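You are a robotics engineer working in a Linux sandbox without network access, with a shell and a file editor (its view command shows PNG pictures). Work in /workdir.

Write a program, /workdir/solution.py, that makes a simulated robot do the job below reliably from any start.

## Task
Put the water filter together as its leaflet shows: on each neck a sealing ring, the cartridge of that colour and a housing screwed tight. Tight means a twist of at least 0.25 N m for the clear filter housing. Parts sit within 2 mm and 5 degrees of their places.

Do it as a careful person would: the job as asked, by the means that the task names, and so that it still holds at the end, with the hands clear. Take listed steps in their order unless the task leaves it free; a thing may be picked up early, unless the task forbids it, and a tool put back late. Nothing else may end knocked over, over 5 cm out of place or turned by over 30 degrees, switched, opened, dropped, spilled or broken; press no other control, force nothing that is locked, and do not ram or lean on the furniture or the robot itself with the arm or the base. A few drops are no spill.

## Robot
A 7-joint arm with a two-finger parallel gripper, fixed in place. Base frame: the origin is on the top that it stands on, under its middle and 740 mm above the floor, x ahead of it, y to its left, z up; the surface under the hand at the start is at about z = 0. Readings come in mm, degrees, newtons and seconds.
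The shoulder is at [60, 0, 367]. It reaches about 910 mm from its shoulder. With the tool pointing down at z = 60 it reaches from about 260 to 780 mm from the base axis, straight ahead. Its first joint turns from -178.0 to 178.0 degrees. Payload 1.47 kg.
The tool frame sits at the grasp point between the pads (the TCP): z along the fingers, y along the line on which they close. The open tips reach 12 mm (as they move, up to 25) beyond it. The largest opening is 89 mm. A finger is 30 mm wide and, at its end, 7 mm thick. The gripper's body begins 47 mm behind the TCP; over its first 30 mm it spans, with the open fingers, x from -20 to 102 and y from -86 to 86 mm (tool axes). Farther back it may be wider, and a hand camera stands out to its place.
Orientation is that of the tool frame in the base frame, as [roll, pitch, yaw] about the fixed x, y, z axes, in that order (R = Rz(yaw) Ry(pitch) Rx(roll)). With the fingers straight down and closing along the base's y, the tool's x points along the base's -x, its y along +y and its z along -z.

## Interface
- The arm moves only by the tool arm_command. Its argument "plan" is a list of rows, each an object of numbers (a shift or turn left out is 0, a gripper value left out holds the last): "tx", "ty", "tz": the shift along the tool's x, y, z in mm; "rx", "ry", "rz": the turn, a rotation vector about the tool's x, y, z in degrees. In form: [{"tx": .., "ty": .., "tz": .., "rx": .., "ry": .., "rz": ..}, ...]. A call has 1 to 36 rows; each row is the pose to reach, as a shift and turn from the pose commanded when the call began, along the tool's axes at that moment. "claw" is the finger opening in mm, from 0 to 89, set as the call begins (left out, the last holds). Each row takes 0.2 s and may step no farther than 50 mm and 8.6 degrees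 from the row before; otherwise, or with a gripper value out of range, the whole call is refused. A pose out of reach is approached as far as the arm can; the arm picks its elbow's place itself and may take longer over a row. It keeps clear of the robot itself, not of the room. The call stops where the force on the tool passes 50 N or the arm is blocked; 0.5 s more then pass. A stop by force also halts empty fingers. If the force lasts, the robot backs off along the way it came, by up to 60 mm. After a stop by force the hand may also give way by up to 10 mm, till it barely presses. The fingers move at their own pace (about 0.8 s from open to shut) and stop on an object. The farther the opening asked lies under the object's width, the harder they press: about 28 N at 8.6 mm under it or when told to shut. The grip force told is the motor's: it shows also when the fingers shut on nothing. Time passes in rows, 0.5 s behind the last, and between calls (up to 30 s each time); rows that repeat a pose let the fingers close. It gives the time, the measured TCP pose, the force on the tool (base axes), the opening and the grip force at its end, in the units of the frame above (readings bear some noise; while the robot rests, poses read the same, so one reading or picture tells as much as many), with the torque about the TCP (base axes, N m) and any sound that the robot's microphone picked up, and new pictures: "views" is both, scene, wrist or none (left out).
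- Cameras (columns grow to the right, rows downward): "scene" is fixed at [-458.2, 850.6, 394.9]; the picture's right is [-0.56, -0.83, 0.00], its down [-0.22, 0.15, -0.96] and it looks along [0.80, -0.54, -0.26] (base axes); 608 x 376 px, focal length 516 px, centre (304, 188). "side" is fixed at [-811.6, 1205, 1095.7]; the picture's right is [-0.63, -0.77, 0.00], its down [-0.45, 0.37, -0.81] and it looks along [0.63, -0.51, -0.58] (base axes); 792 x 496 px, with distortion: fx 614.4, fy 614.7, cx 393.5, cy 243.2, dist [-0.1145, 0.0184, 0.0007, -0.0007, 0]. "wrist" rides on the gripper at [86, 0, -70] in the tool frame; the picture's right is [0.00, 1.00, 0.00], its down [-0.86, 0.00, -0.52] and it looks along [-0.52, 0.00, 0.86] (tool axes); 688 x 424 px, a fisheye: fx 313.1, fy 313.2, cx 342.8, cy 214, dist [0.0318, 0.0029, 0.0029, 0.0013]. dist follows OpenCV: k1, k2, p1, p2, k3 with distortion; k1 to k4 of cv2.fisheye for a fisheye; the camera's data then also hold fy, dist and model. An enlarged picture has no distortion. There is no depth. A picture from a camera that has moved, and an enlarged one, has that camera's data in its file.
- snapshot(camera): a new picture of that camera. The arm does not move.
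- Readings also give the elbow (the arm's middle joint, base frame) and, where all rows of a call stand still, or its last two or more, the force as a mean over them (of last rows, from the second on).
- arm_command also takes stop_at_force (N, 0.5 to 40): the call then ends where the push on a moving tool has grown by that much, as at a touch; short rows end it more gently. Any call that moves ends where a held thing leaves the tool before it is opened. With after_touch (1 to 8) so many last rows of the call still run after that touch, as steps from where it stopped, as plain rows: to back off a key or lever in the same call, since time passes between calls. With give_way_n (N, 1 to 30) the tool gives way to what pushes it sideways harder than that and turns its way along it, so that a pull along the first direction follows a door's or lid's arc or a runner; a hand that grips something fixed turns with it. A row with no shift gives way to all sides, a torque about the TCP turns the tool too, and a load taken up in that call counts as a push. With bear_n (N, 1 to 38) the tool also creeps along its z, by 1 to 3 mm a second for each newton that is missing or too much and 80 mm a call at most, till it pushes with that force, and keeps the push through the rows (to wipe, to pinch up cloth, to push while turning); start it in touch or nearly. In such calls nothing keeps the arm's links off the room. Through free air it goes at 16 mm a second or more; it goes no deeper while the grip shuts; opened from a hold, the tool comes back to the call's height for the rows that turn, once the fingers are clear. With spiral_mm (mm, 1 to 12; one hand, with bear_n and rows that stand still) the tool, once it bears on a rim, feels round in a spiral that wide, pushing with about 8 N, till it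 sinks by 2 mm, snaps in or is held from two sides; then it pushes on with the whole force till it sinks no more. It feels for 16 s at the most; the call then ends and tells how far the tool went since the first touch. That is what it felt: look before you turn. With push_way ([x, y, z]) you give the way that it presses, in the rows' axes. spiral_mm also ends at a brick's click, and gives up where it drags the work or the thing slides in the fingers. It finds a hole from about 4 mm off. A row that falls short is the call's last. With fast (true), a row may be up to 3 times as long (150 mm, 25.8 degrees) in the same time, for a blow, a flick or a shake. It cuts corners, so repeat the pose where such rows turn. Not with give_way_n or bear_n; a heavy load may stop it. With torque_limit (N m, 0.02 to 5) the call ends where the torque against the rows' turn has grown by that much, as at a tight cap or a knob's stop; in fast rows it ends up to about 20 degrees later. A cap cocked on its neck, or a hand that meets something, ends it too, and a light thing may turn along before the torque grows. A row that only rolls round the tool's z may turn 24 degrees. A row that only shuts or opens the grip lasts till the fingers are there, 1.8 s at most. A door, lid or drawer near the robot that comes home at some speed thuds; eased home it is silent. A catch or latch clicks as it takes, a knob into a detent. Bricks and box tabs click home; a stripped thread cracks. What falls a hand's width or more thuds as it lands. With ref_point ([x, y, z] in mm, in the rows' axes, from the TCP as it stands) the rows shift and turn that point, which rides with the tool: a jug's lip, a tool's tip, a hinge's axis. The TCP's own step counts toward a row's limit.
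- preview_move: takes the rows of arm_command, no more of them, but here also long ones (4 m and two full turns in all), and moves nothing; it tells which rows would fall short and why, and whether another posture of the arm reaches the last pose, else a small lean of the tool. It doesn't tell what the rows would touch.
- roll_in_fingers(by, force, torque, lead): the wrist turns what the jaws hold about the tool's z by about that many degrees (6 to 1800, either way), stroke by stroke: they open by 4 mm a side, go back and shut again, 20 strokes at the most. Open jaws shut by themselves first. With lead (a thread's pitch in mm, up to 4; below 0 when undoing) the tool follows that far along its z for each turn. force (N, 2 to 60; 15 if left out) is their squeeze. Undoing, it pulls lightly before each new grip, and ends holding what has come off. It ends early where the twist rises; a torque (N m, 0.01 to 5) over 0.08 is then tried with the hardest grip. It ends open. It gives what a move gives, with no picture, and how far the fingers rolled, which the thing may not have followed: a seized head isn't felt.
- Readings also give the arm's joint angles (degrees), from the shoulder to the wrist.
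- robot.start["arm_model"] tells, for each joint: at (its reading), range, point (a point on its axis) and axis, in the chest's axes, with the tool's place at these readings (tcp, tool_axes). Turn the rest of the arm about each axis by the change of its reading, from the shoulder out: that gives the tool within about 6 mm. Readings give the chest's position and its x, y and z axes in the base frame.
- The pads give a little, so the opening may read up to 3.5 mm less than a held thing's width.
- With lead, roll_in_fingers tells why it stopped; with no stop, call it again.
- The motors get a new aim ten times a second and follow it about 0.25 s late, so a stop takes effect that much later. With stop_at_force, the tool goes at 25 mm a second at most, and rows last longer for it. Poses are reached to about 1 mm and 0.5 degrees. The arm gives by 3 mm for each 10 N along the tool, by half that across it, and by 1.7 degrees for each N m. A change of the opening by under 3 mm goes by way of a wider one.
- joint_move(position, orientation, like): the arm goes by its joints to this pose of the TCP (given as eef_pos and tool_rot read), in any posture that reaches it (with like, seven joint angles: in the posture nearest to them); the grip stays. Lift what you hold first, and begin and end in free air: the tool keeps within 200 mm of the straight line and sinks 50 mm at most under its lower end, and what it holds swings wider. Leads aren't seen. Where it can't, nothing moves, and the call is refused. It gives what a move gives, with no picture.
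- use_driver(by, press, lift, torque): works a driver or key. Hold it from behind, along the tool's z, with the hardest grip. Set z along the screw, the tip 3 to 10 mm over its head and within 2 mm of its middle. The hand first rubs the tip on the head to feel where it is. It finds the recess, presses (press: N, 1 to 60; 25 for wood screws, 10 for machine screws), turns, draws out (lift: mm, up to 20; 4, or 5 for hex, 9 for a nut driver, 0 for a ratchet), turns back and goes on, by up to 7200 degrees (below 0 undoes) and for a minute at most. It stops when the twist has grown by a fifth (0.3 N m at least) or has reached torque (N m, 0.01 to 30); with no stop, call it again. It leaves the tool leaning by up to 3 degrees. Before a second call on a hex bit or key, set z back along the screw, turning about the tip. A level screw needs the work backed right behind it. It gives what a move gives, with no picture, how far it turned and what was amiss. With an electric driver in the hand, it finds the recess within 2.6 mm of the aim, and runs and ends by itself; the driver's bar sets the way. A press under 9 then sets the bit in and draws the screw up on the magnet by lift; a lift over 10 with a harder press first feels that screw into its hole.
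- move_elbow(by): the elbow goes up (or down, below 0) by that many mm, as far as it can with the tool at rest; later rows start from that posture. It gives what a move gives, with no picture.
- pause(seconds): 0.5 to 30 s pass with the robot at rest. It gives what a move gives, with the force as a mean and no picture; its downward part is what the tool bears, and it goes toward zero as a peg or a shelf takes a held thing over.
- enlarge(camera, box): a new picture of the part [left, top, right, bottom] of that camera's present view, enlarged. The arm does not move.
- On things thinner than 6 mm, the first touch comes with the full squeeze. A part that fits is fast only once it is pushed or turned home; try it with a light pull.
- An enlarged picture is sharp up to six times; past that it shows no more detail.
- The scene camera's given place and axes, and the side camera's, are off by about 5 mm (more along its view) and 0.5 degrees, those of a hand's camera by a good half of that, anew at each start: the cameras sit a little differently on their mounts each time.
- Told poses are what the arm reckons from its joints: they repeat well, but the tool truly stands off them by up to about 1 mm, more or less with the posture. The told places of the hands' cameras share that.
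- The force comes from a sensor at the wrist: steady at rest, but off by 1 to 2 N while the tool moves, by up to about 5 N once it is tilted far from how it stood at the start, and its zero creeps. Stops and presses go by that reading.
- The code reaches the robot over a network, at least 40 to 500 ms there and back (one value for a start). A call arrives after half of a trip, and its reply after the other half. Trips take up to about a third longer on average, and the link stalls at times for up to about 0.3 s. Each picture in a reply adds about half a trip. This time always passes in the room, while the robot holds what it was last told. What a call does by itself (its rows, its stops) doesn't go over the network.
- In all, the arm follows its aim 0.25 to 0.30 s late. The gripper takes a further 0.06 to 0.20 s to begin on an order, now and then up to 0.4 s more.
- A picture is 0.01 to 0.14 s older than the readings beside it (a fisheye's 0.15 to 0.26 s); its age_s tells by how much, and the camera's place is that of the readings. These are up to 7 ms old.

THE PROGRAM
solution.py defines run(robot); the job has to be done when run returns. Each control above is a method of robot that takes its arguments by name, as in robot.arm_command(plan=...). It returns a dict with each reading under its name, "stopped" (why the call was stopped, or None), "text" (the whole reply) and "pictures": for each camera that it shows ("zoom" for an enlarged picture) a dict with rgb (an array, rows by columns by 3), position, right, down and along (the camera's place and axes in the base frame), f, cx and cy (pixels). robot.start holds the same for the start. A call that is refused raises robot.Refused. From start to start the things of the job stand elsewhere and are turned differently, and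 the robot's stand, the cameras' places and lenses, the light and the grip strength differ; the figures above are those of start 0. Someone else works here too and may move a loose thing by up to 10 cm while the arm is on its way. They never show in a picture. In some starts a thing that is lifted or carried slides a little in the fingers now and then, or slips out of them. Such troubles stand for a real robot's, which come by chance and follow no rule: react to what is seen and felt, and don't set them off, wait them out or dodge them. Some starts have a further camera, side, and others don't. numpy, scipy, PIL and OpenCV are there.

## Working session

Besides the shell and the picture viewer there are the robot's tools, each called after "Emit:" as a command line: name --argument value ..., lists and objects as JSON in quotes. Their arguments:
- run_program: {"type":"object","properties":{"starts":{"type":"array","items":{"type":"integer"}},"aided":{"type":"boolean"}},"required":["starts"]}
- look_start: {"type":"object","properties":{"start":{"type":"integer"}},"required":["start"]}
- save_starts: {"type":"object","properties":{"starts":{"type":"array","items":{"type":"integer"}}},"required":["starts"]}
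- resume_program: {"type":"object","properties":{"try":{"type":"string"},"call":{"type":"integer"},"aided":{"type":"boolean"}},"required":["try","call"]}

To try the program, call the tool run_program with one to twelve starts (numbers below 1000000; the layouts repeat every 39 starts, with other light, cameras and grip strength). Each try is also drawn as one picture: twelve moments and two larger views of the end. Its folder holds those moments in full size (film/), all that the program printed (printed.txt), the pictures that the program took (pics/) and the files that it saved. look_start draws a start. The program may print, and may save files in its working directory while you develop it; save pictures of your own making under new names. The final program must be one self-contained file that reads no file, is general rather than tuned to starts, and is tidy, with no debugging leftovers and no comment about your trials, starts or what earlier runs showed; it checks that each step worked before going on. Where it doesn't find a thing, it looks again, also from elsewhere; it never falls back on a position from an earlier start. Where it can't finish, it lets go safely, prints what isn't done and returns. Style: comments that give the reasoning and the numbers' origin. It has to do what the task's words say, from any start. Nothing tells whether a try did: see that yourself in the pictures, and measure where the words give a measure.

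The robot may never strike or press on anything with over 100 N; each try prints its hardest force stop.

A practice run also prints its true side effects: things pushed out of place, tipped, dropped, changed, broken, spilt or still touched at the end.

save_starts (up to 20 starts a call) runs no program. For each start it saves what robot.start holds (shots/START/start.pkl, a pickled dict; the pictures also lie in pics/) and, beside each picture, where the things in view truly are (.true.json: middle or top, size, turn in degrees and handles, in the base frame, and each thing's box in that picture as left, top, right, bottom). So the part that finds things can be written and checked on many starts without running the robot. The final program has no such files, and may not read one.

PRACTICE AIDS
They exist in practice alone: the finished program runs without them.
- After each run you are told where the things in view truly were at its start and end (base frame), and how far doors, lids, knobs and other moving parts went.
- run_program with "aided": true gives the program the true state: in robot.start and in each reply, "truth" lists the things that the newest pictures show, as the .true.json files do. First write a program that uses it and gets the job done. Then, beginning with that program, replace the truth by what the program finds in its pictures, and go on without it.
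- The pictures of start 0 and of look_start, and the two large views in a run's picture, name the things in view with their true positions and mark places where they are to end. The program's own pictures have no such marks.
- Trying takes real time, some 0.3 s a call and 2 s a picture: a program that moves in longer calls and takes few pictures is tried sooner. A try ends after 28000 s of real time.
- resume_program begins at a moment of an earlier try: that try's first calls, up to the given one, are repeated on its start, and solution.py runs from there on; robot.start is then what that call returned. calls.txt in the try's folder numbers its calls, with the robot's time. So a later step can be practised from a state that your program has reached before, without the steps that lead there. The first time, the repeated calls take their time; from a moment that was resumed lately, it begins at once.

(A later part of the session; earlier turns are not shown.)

```bash
cd /workdir && cat src/1_common.py src/2_arm.py
```

```text
"""Puts a three-stage water filter together: rings, then cartridges, then housings.

Lengths are in mm and angles in degrees. The sizes below are those of the kit and of
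the robot, measured on close-up pictures and by touch; all places are found by sight.
"""
import itertools

import cv2
import numpy as np
from scipy.ndimage import map_coordinates
from scipy.optimize import least_squares, minimize
from scipy.spatial.transform import Rotation

UP = np.array([0.0, 0.0, 1.0])

# The green parts board. Its frame has x along it and y away from the robot.
BOARD_HALF = np.array([370.0, 150.0])
BOARD_TOP = 12.0
RAIL_TOP = 20.0
TABLE_HALF = np.array([620.0, 395.0])

# The filter base. Its frame is under the middle neck, with x toward the tap.
DECK = 40.0
RIM = 56.0
NECK_X = (-85.0, 0.0, 85.0)
NECK_INNER, NECK_OUTER, THREAD_RADIUS = 17.8, 20.0, 20.8
LABEL_Y, LABEL_HALF = -40.0, np.array([20.0, 7.0])
BODY_LOW, BODY_HIGH = np.array([-132.0, -52.0]), np.array([160.0, 40.0])
TAP = np.array([[148.0, 21, 40], [148, 21, 112], [160, 21, 136], [185, 21, 144], [208, 21, 127]])
PITCH = 2.0

# The parts: outer radius and length. A part's axis points up once it is fitted.
COLOURS = ("white", "black", "orange")
SIZE = {"ring": (26.5, 4.0), "housing": (25.5, 102.0), **{c: (16.0, 80.0) for c in COLOURS}}
RING_INNER = 21.4
COLLAR_LENGTH, TUBE_RADIUS, BUTTON_RADIUS, BUTTON_LENGTH = 17.0, 24.5, 8.0, 4.0

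# The leaflet is an A3 card leaning back on a foot.
LEAFLET_HALF, LEAFLET_RUN, LEAFLET_HEIGHT, LEAFLET_DEPTH = 210.0, 130.0, 265.0, 195.0

# The robot's first axis, the plate that it stands on and the camera mast on that plate.
AXIS = np.array([60.0, 0.0, 0.0])
PLATE_LOW, PLATE_HIGH = np.array([-142.0, -122.0, 75.0]), np.array([142.0, 235.0, 120.0])
MAST = np.array([-94.0, 186.0])


class Trouble(Exception):
    """A step did not work; the caller looks again and retries."""


def unit(v):
    v = np.asarray(v, float)
    return v / (np.linalg.norm(v, axis=-1, keepdims=True) + 1e-12)


def turn(rotation_vector):
    return cv2.Rodrigues(np.radians(np.asarray(rotation_vector, float)))[0]


def turn_of(matrix):
    return Rotation.from_matrix(matrix).as_rotvec(degrees=True)


def swing(a, b):
    """The smallest rotation that takes the direction a to the direction b."""
    normal = np.cross(a, b)
    return turn(unit(normal) * np.degrees(np.arctan2(np.linalg.norm(normal), a @ b)))


def angle_between(a, b):
    return float(np.degrees(np.arccos(np.clip(unit(a) @ unit(b), -1, 1))))


def wrap(angle):
    return (angle + 180.0) % 360.0 - 180.0


def heading(angle):
    return np.array([np.cos(np.radians(angle)), np.sin(np.radians(angle)), 0.0])


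def bearing(v):
    return float(np.degrees(np.arctan2(v[1], v[0])))


def flat_distance(a, b):
    return float(np.hypot(a[0] - b[0], a[1] - b[1]))


def circle(count):
    angles = np.linspace(0, 2 * np.pi, count, endpoint=False)
    return np.c_[np.cos(angles), np.sin(angles), np.zeros(count)]


def grid(*axes):
    return np.stack(np.meshgrid(*axes, indexing="ij"), -1).reshape(-1, len(axes)).astype(float)


class Pose:
    """A place and an orientation; calling it takes local points to the outer frame."""

    def __init__(self, p=(0, 0, 0), rot=None):
        self.p = np.array(p, float)
        self.rot = np.eye(3) if rot is None else np.array(rot, float)

    @classmethod
    def flat(cls, x, y, yaw):
        return cls((x, y, 0), turn(UP * yaw))

    @classmethod
    def along(cls, p, axis):
        axis = unit(axis)
        return cls(p, swing(UP, axis) if axis[2] > -0.999 else np.diag([1.0, -1.0, -1.0]))

    @classmethod
    def read(cls, reply):
        return cls(reply["eef_pos"], Rotation.from_euler("xyz", reply["tool_rot"], degrees=True).as_matrix())

    def __call__(self, points):
        return np.asarray(points, float) @ self.rot.T + self.p

    def __matmul__(self, other):
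        return Pose(self(other.p), self.rot @ other.rot)

    def local(self, points):
        return (np.asarray(points, float) - self.p) @ self.rot

    def inverse(self):
        return Pose(-self.p @ self.rot, self.rot.T)

    def shifted(self, by):
        return Pose(self.p + by, self.rot)

    @property
    def z(self):
        return self.rot[:, 2]

    @property
    def yaw(self):
        return bearing(self.rot[:, 0])


class Part:
    """A ring, a housing or a cartridge (named by its colour); the pose is at its middle."""

    def __init__(self, kind, pose):
        self.kind, self.pose = kind, pose
        self.radius, self.length = SIZE[kind]
        # A lying cartridge looks the same from both ends until its bore has been seen.
        self.end_known = kind not in COLOURS

    @property
    def name(self):
        return self.kind + " cartridge" if self.kind in COLOURS else self.kind

    @property
    def tilt(self):
        return angle_between(self.pose.z, UP)

    def end(self, sign):
        return self.pose((0, 0, sign * self.length / 2))

    def outline_points(self):
        rim = circle(16) * self.radius
        return self.pose(np.vstack([rim + UP * z for z in np.linspace(-1, 1, 5) * self.length / 2]))


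# ---------------------------------------------------------------- the arm

def tip_depth(opening):
    """How far the fingertips reach past the TCP: they swing on links 55 mm long."""
    return np.sqrt(55.0 ** 2 - (opening / 2 - 9.0) ** 2) - 29.9


def finger_balls(opening):
    """The fingers and their links as balls (x, y, z, radius) in the tool frame."""
    tip, half = tip_depth(opening), opening / 2
    balls = [(x, 3.5, up, 3.5) for x in (-11.5, -4, 4, 11.5) for up in (3.5, 11, 19, 27, 35)]
    balls += [(x, 8, up, 4.5) for x in (-6, 6) for up in (11, 20, 29)]
    balls += [(x, out, up, 9) for x in (-7, 7) for out, up in ((11, 44), (19, 53), (26, 62), (32, 76))]
    return np.array([(x, side * (half + out), tip - up, r) for side in (-1, 1) for x, out, up, r in balls])


# The gripper's body, its cable box, the flange, and the camera on its strut.
PALM_BALLS = np.array(
    [(x, y, -57, 10) for x in (-12, 0, 12) for y in (-38, -19, 0, 19, 38)]
    + [(x, y, z, 22) for x in (-15, 15) for y in (-28, 0, 28) for z in (-80, -105, -130)]
    + [(-40, 0, z, 20) for z in (-98, -120)] + [(0, 0, -168, 52)]
    + [(91, 0, -79, 21), (70, 0, -98, 9), (55, 0, -110, 9)], float)


def placed(balls, pose):
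    return np.c_[pose(balls[:, :3]), balls[:, 3]]


def tool_down(side, lean=0.0):
    """Fingers down, the camera toward the bearing `side`; lean swings the fingers that way."""
    return turn(UP * side) @ np.diag([1.0, -1.0, -1.0]) @ turn((0, lean, 0))


def lean_and_twist(pose):
    """Splits an orientation into a lean and the camera's bearing from straight outward.

    The last joint reads about minus that twist, so it must not be taken through 180.
    """
    lean = swing(-UP, pose.z)
    return turn_of(lean), wrap(bearing(lean.T @ pose.rot[:, 0]) - bearing(pose.p - AXIS))


def straight(start, goal, step, angle_step=7.5):
    """Poses along a straight line, the start left out."""
    rotation = turn_of(start.rot.T @ goal.rot)
    count = int(np.ceil(max(np.linalg.norm(goal.p - start.p) / step, np.linalg.norm(rotation) / angle_step, 1e-6)))
    return [Pose(start.p + (goal.p - start.p) * s, start.rot @ turn(rotation * s))
            for s in np.arange(1, count + 1) / count]


def sweep(start, goal, step):
    """Poses from start to goal that bend round the robot's column and spare the last joint."""
    ends = [pose.p - AXIS for pose in (start, goal)]
    nearest = min(np.hypot(*ends[0][:2]), np.hypot(*ends[1][:2]), 330.0)
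    (lean0, twist0), (lean1, twist1) = lean_and_twist(start), lean_and_twist(goal)

    def at(s):
        p = ends[0] + (ends[1] - ends[0]) * s
        p[:2] *= max(1.0, nearest / np.hypot(*p[:2]))
        return Pose(p + AXIS, turn(lean0 + (lean1 - lean0) * s) @ tool_down(bearing(p) + twist0 + (twist1 - twist0) * s))

    shares = np.linspace(0, 1, 41)
    poses = [at(s) for s in shares]
    rows = np.cumsum([0] + [max(np.linalg.norm(b.p - a.p) / step, np.linalg.norm(turn_of(a.rot.T @ b.rot)) / 7.5, 1e-6)
                            for a, b in zip(poses, poses[1:])])
    count = int(np.ceil(rows[-1]))
    return [at(s) for s in np.interp(np.arange(1, count + 1) / count * rows[-1], rows, shares)]


class Kinematics:
    """The arm's joints, to tell beforehand what is in reach and where the links would be."""

    def __init__(self, start):
        model = start["arm_model"]
        chest = Pose(start["chest position"], np.transpose(start["chest axes"]))
        self.at = np.array(model["at"], float)
        self.limits = np.array(model["range"], float)
        self.points = chest(model["point"])
        self.axes = unit(np.array(model["axis"]) @ chest.rot.T)
        self.tool = Pose.read(start)

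    def chain(self, joints):
        rot, shift, points, axes = np.eye(3), np.zeros(3), [], []
        for point, axis, angle in zip(self.points, self.axes, joints - self.at):
            points.append(rot @ point + shift)
            axes.append(rot @ axis)
            rot = rot @ turn(axis * angle)
            shift = points[-1] - rot @ point
        return np.array(points), np.array(axes), Pose(shift, rot) @ self.tool

    def solve(self, pose, joints, rounds=12):
        """Damped least squares from `joints`, drawn to the elbow-up posture; None if out of reach."""
        joints = np.array(joints, float)
        for _ in range(rounds):
            points, axes, tool = self.chain(joints)
            # A turn of one radian is weighed like a shift of 200 mm.
            error = np.r_[pose.p - tool.p, cv2.Rodrigues(pose.rot @ tool.rot.T)[0].ravel() * 200]
            if np.linalg.norm(error) < 1.0:
                return joints
            jacobian = np.hstack([np.cross(axes, tool.p - points), axes * 200]).T
            inverse = jacobian.T @ np.linalg.inv(jacobian @ jacobian.T + 60 * np.eye(6))
            rest = np.radians([0, 0, -0.1 * joints[2], 0, 0, 0, 0])
            change = np.degrees(inverse @ (error - jacobian @ rest) + rest)
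            joints += change * min(1.0, 25.0 / np.abs(change).max())
            joints = np.clip(joints, self.limits[:, 0] + 3, self.limits[:, 1] - 3)
        return None

    def posture(self, pose):
        """The elbow-up joints for a pose, reached by leaning over from fingers straight down."""
        side = bearing(pose.p - AXIS)
        seed = np.array([side, 15, 0, 125, 0, 40, np.clip(-lean_and_twist(pose)[1], -170, 170)])
        path = sweep(self.chain(seed)[2], pose, 200.0)
        track = self.track(path[2::3] + [pose], seed)
        return None if track is None else track[-1]

    def track(self, path, joints):
        found = []
        for pose in path:
            joints = self.solve(pose, joints)
            if joints is None:
                return None
            found.append(joints)
        return found

    def link_balls(self, joints):
        """The wrist and the forearm, which runs back along the fifth axis."""
        points, axes, tool = self.chain(joints)
        forearm = [np.r_[points[5] - axes[4] * back, 68] for back in range(0, 301, 60)]
        return np.array(forearm + [np.r_[tool((0, 0, -z)), 50] for z in (205, 245)])


class Arm:
    """Sends poses of the base frame to the robot and keeps the latest readings."""

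    def __init__(self, robot):
        self.robot = robot
        self.kinematics = Kinematics(robot.start)
        self.reply = robot.start
        self.aim = Pose.read(robot.start)
        self.hold_width = None

    @property
    def pose(self):
        return Pose.read(self.reply)

    @property
    def joints(self):
        return np.array(self.reply["joint angles"], float)

    @property
    def opening(self):
        return self.reply["gripper_width"]

    def rows(self, poses):
        rows, last = [], np.zeros(3)
        for pose in poses:
            rotation = turn_of(self.aim.rot.T @ pose.rot)
            # Past half a turn the vector flips; the long way round keeps the rows continuous.
            other = rotation - 360 * unit(rotation)
            last = other if np.linalg.norm(other - last) < np.linalg.norm(rotation - last) else rotation
            values = np.r_[self.aim.local(pose.p), last]
            rows.append(dict(zip(("tx", "ty", "tz", "rx", "ry", "rz"), map(float, values))))
        return rows

    def can_follow(self, poses):
        picked = [poses[i] for i in sorted(set(np.linspace(0, len(poses) - 1, 36).round().astype(int)))]
        try:
            return "fall short" not in self.robot.preview_move(plan=self.rows(picked))["text"]
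        except self.robot.Refused:
            return False

    def take_reply(self, reply):
        """Notes a reply; the fingers close further as soon as a held part has left them."""
        self.reply = reply
        if self.hold_width is not None and self.opening < self.hold_width - 4:
            self.hold_width = None
            self.aim = self.pose
            raise Trouble("the part slipped out of the fingers")

    def send(self, poses, **options):
        """Follows the poses; returns why it stopped early, or None."""
        for first in range(0, len(poses), 36):
            chunk = poses[first:first + 36]
            reply = self.robot.arm_command(plan=self.rows(chunk), **options)
            self.aim = Pose.read(reply) if reply["stopped"] else chunk[-1]
            self.take_reply(reply)
            if reply["stopped"]:
                return reply["stopped"]
        return None

    def follow(self, poses, **options):
        """Follows the poses through free air and comes to rest, so that pictures are sharp."""
        stopped = self.send(poses + poses[-1:], **options)
        if stopped or np.linalg.norm(self.pose.p - poses[-1].p) > 8:
            self.aim = self.pose
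            raise Trouble("the arm did not arrive: %s" % (stopped or "it fell short"))

    def go(self, goal, step=30.0, **options):
        self.follow(straight(self.aim, goal, step), **options)

    def settle(self, goal):
        """Goes to a pose and takes out what the joints' friction leaves, about a millimetre."""
        self.go(goal, 15.0)
        for _ in range(2):
            if np.linalg.norm(self.pose.p - goal.p) > 0.4:
                self.aim = self.pose
                self.go(goal)

    def feel(self, goal, force, step=2.0):
        """Goes toward a pose till something pushes back; True if it did."""
        return self.send(straight(self.aim, goal, step) + [goal], stop_at_force=force) is not None

    def claw(self, opening):
        self.hold_width = None
        self.send([self.aim], claw=float(opening))

    def rejoin(self):
        """After a push the aim lies beyond the tool; in free air the two agree again."""
        self.aim = self.pose
```

```bash
cd /workdir && cat src/3_room.py src/4_sight.py && cat meas2.py t_board.py show.py mont.py
```

```text
# ---------------------------------------------------------------- room to move

def box_distance(points, low, high):
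    outside = np.maximum(low - points, points - high)
    return np.linalg.norm(np.maximum(outside, 0), axis=-1) + np.minimum(outside.max(-1), 0)


def cylinder_distance(points, radius, low, high):
    outside = np.stack([np.hypot(points[:, 0], points[:, 1]) - radius,
                        np.maximum(low - points[:, 2], points[:, 2] - high)], -1)
    return np.linalg.norm(np.maximum(outside, 0), axis=-1) + np.minimum(outside.max(-1), 0)


def segment_distance(points, a, b):
    share = np.clip((points - a) @ (b - a) / ((b - a) @ (b - a)), 0, 1)
    return np.linalg.norm(points - a - share[:, None] * (b - a), axis=-1)


class Room:
    """What is known to stand around: the board, the base, the leaflet and the parts."""

    def __init__(self):
        self.board = self.base = self.leaflet = self.napkin = None
        self.loose = []
        self.fitted = []
        self.surveyed = False

    def neck(self, index, z=0.0):
        return self.base((NECK_X[index], 0, z))

    def floor(self, points):
        """The height of the table, the board or the base's deck under the points."""
        points = np.atleast_2d(points)
        height = np.where((np.abs(self.board.local(points)[:, :2]) < BOARD_HALF).all(1), BOARD_TOP, 0.0)
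        if self.base is not None:
            inside = self.base.local(points)[:, :2]
            height[((inside > BODY_LOW) & (inside < BODY_HIGH)).all(1)] = DECK
        return height

    def support_distance(self, points):
        """The distance from what parts rest on: the table, the board and the base with its necks."""
        on_board = self.board.local(points)
        found = [points[:, 2], box_distance(on_board, np.r_[-BOARD_HALF, -50], np.r_[BOARD_HALF, BOARD_TOP])]
        if self.base is not None:
            on_base = self.base.local(points)
            found.append(box_distance(on_base, np.r_[BODY_LOW, 0], np.r_[BODY_HIGH, DECK]))
            found += [cylinder_distance(on_base - (x, 0, 0), THREAD_RADIUS, 0, RIM) for x in NECK_X]
        return np.min(found, 0)

    def fixture_distance(self, points):
        """The distance from the robot's stand, the walls, the shelf, the tap, the leaflet and the napkin."""
        on_board = self.board.local(points)
        found = [box_distance(points, PLATE_LOW, PLATE_HIGH),
                 cylinder_distance(points - AXIS, 70, 100, 400),
                 cylinder_distance(points - np.r_[MAST, 0], 35, 100, 1000),
                 TABLE_HALF[1] + 10 - on_board[:, 1], TABLE_HALF[0] + 10 - on_board[:, 0],
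                 np.maximum(80 - on_board[:, 1], 735 - points[:, 2])]
        if not self.surveyed:
            found.append(points[:, 2] - LEAFLET_HEIGHT)
        if self.base is not None:
            on_base = self.base.local(points)
            found += [segment_distance(on_base, a, b) - 5 for a, b in zip(TAP, TAP[1:])]
        if self.leaflet is not None:
            x, y, z = self.leaflet.local(points).T
            face = (z * LEAFLET_RUN - y * LEAFLET_HEIGHT) / np.hypot(LEAFLET_RUN, LEAFLET_HEIGHT)
            gaps = np.stack([np.abs(x) - LEAFLET_HALF, np.max([face, y - LEAFLET_DEPTH, z - LEAFLET_HEIGHT], 0)], -1)
            found.append(np.linalg.norm(np.maximum(gaps, 0), axis=-1) + np.minimum(gaps.max(-1), 0))
        return np.min(found, 0)

    def clearance(self, balls, but=None, over_support=0.0):
        """The narrowest gap between the balls and the room, leaving out the part `but`.

        The supports' heights are known much better than the rest, so the caller may credit
        the gap to them with `over_support`.
        """
        points = balls[:, :3]
        found = [self.fixture_distance(points), self.support_distance(points) + over_support]
        for part in self.loose + self.fitted:
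            if part is not but:
                found.append(cylinder_distance(part.pose.local(points), part.radius, -part.length / 2, part.length / 2))
        return float((np.min(found, 0) - balls[:, 3]).min())


# ---------------------------------------------------------------- pictures

class View:
    """One picture with its camera's model; `tool` is the hand's pose for wrist pictures."""

    def __init__(self, picture, tool=None, opening=None):
        self.rgb = picture["rgb"]
        u, _, v = np.linalg.svd(np.array([picture["right"], picture["down"], picture["along"]], float).T)
        self.told = self.pose = Pose(picture["position"], u @ v)
        self.focal = np.array([picture["f"], picture.get("fy", picture["f"])], float)
        self.centre = np.array([picture["cx"], picture["cy"]], float)
        self.model, self.lens = picture.get("model"), picture.get("dist")
        self.tool, self.opening = tool, opening
        self.size = np.array(self.rgb.shape[1::-1])

    def correct(self, mount):
        """Applies the error of the camera's mount, a small pose in the tool frame."""
        self.pose = self.tool @ mount @ self.tool.inverse() @ self.told

    def bend(self, square):
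        k = self.lens
        if self.model == "fisheye":
            return 1 + square * (k[0] + square * (k[1] + square * (k[2] + square * k[3])))
        return 1 + square * (k[0] + square * k[1]) if self.model else 1.0

    def pixels(self, points):
        """Where points show; those behind the camera or past the lens's range land far outside."""
        q = self.pose.local(points)
        across = np.hypot(q[..., :1], q[..., 1:2]) + 1e-9
        angle = np.minimum(np.arctan2(across, q[..., 2:]), 1.5)
        radius = angle if self.model == "fisheye" else np.tan(angle)
        return q[..., :2] / across * radius * self.bend(np.minimum(radius, 1.3) ** 2) * self.focal + self.centre

    def rays(self, pixels):
        q = (np.asarray(pixels, float) - self.centre) / self.focal
        bent = np.linalg.norm(q, axis=-1, keepdims=True) + 1e-9
        radius = bent
        for _ in range(6):
            radius = bent / self.bend(radius ** 2)
        angle = radius if self.model == "fisheye" else np.arctan(radius)
        return np.concatenate([q / bent * np.sin(angle), np.cos(angle)], -1) @ self.pose.rot.T

    def on_level(self, pixels, z):
        rays = self.rays(pixels)
        return self.pose.p + rays * (z - self.pose.p[2]) / np.minimum(rays[..., 2:], -0.05)

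    def shows(self, pixels, border=0):
        return ((pixels >= border) & (pixels <= self.size - 1 - border)).all(-1)

    def sample(self, image, pixels):
        """The image's values at the pixels, and 0 outside it."""
        flat = np.asarray(pixels, np.float32).reshape(-1, 2)
        padded = np.zeros((-(-len(flat) // 1024) * 1024, 2), np.float32)
        padded[:len(flat)] = np.clip(flat, -9, 9999)
        values = cv2.remap(image, padded.reshape(-1, 1024, 2), None, cv2.INTER_LINEAR)
        return values.reshape((-1,) + image.shape[2:])[:len(flat)].reshape(pixels.shape[:-1] + image.shape[2:])


def ramp(value, zero, one):
    return np.clip((value - zero) / (one - zero), 0, 1)


def greenness(rgb):
    r, g, b = np.moveaxis(cv2.GaussianBlur(rgb.astype(np.float32), (0, 0), 1.0) + 2, -1, 0)
    return ramp(np.minimum(g / r, g / b), 1.06, 1.14).astype(np.float32)


def find_board(views, guess=None):
    """Lays the green of all pictures on the board's plane and fits the board's rectangle to it."""
    cell = 5.0
    steps = np.arange(-1000, 1000, cell)
    points = np.c_[grid(steps, steps), np.full(len(steps) ** 2, BOARD_TOP)]
    green, bare = np.zeros(len(points), np.float32), np.zeros(len(points), np.float32)
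    for view in views:
        pixels = view.pixels(points)
        r, _, b = np.moveaxis(view.rgb.astype(np.float32) + 2, -1, 0)
        green += view.sample(greenness(view.rgb), pixels)
        # Bare wood tells where the board is not; anything else may be hiding it.
        bare += view.sample(ramp(r / b, 1.7, 2.0), pixels)
    evidence = ((green - bare) / np.maximum(green + bare, 1)).reshape(len(steps), -1)
    inside = np.c_[grid(*(np.linspace(-h + 3, h - 3, int(h / 4)) for h in BOARD_HALF)), np.zeros(92 * 37)]

    def misfit(x):
        cells = (Pose.flat(*x)(inside)[:, :2] - steps[0]) / cell
        return -map_coordinates(evidence, cells.T, order=1).mean()

    if guess is None:
        count, labels, stats, _ = cv2.connectedComponentsWithStats(
            cv2.morphologyEx((evidence > 0.4).astype(np.uint8), cv2.MORPH_CLOSE, np.ones((9, 9), np.uint8)))
        if count < 2:
            return None
        middle = np.argwhere(labels == 1 + stats[1:, cv2.CC_STAT_AREA].argmax()).mean(0) * cell + steps[0]
        starts = sorted((np.r_[middle, yaw] for yaw in range(0, 180, 10)), key=misfit)[:3]
    else:
        starts = [np.r_[guess.p[:2], guess.yaw]]
    best = min((minimize(misfit, x, method="Nelder-Mead",
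                         options={"initial_simplex": x + np.vstack([np.zeros(3), np.diag([50, 50, 8])]),
                                  "xatol": 0.3, "fatol": 1e-4}) for x in starts), key=lambda result: result.fun)
    if best.fun > -0.2:
        return None
    board = Pose.flat(*best.x)
    return board if board.local(AXIS)[1] < 0 else Pose.flat(*best.x + (0, 0, 180))
from dev import *
np.set_printoptions(suppress=True,precision=0,linewidth=150)
S={s:pickle.load(open(f'shots/{s}/start.pkl','rb')) for s in range(39)}
def things(s):
    th={}
    for f in glob.glob(f'shots/{s}/pics/*.true.json'):
        for t in json.load(open(f))['things']: th[(t['name'],tuple(t['centre']))]=t
    return list(th.values())
def frame(s):
    r=np.array([t['centre'] for t in things(s) if 'ring' in t['name']]); d=r[-1]-r[0]
    y=np.radians([t for t in things(s) if 'ring' in t['name']][0]['yaw']+180); b={'centre':list(r.mean(0)[:2]+215*np.array([np.cos(y),np.sin(y)]))}
    return np.array(b['centre'][:2]+[0]),np.array([[np.cos(y),-np.sin(y),0],[np.sin(y),np.cos(y),0],[0,0,1]])
def tri(L):
    A=0;b=0
    for c,uv in L:
        d=c.ray(uv); d/=np.linalg.norm(d); M=np.eye(3)-np.outer(d,d); A=A+M; b=b+M@c.o
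    return np.linalg.solve(A,b)
if __name__=='__main__':
    C=lambda s:Cam(S[s]['pictures']['scene'])
    print('A',tri([(C(7),[321,160]),(C(13),[359,203]),(C(6),[355,187]),(C(1),[426,185]),(C(5),[455,186])]))
    print('B',tri([(C(7),[425,233]),(C(13),[454,251]),(C(6),[422,242]),(C(1),[495,275]),(C(4),[407,208])]))
    print('C',tri([(C(7),[533,203]),(C(13),[556,240]),(C(6),[533,227]),(C(4),[581,240])]))
    print('mast',tri([(C(7),[505,192]),(C(13),[529,234]),(C(6),[507,220]),(C(4),[552,234])]))
    a=Cam(S[0]['pictures']['side']); b=Cam(S[21]['pictures']['side'])
    for c,s in((a,0),(b,21)):
        o,R=frame(s); c.o=(c.o-o)@R; c.R=R.T@c.R
    print('shelf',tri([(a,[128,0]),(b,[99,47])]),tri([(a,[168,27]),(b,[210,77])]),tri([(a,[184,46]),(b,[161,84])]))
    for z in (500,550,600,650,700): print(z,b.on([[99,47],[210,77]],z))
    print('table',b.on([[147,355],[381,120],[400,487],[575,192]],0),a.on([[131,297],[450,157],[275,487],[634,254]],0))
    rows=[]
    for s in range(39):
        o,R=frame(s)
        for t in things(s):
            if 'cart' in t['name'] or 'hous' in t['name']:
                q=(np.array(t['centre'])-o)@R; rows.append((t['name'][:3],*q,t['tilt']))
                if t['tilt']>5 and s>15: print(s,t['name'][:5],q,'r',round(np.hypot(t['centre'][0]-60,t['centre'][1])),t['tilt'],t['yaw'],t['size'],end=' | ')
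    print()
    for k in ('cle','whi','bla','ora'):
        X=np.array([r[1:] for r in rows if r[0]==k]); print(k,len(X),X.min(0),X.max(0))
    print(np.array([(np.array([60,0,0])-frame(s)[0])@frame(s)[1] for s in range(39)]).round(-1)[:,:2].astype(int).tolist())
from core import *
import meas2,time
for s in range(39):
    st=meas2.S[s]; o,R=meas2.frame(s); out=[]
    for cams in (('scene','wrist','side'),('scene','wrist')):
        t=time.time(); b=find_board([View(st['pictures'][c]) for c in cams])
        out.append(None if b is None else (((b.p-o)@R)[:2].round().tolist(),round(wrap(b.yaw-bearing(R[:,0])))))
    m=Pose.read(st).inverse()@View(st['pictures']['wrist']).told
    print(s,out,m.p.round(1),st['pictures']['wrist']['f'],st['pictures']['wrist']['rgb'].shape[:2],round(time.time()-t,1))
import sys,glob,cv2
from mont import montage
d=sys.argv[1]; d=sorted(glob.glob('runs/*'))[-1] if d=='last' else d
fs=sorted(glob.glob(d+'/pics/*'+sys.argv[2]+'*.png'))
if len(sys.argv)>5: fs=eval('fs['+sys.argv[5]+']')
ims=[]
for f in fs:
    i=cv2.imread(f); cv2.putText(i,f.split('/')[-1][:3],(5,30),0,1,(0,255,255),2); ims.append(i)
print(d,len(fs)); cv2.imwrite('m.png',montage(ims,int(sys.argv[3]),int(sys.argv[4])))
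import sys,pickle,cv2,numpy as np
def montage(imgs,cols,w=None):
    if w: imgs=[cv2.resize(i,(w,int(i.shape[0]*w/i.shape[1])),interpolation=cv2.INTER_AREA) for i in imgs]
    h=max(i.shape[0] for i in imgs); W=max(i.shape[1] for i in imgs)
    rows=(len(imgs)+cols-1)//cols
    out=np.zeros((rows*h,cols*W,3),np.uint8)
    for k,i in enumerate(imgs):
        out[k//cols*h:k//cols*h+i.shape[0],k%cols*W:k%cols*W+i.shape[1]]=i
    return out
if __name__=='__main__':
    cam=sys.argv[1]; ims=[]
    for s in sys.argv[2:]:
        st=pickle.load(open(f'shots/{s}/start.pkl','rb'))
        im=st['pictures'][cam]['rgb'][:,:,::-1].copy()
        cv2.putText(im,s,(10,25),0,0.8,(0,255,255),2)
        ims.append(im)
    cv2.imwrite('m.png',montage(ims,3))
```

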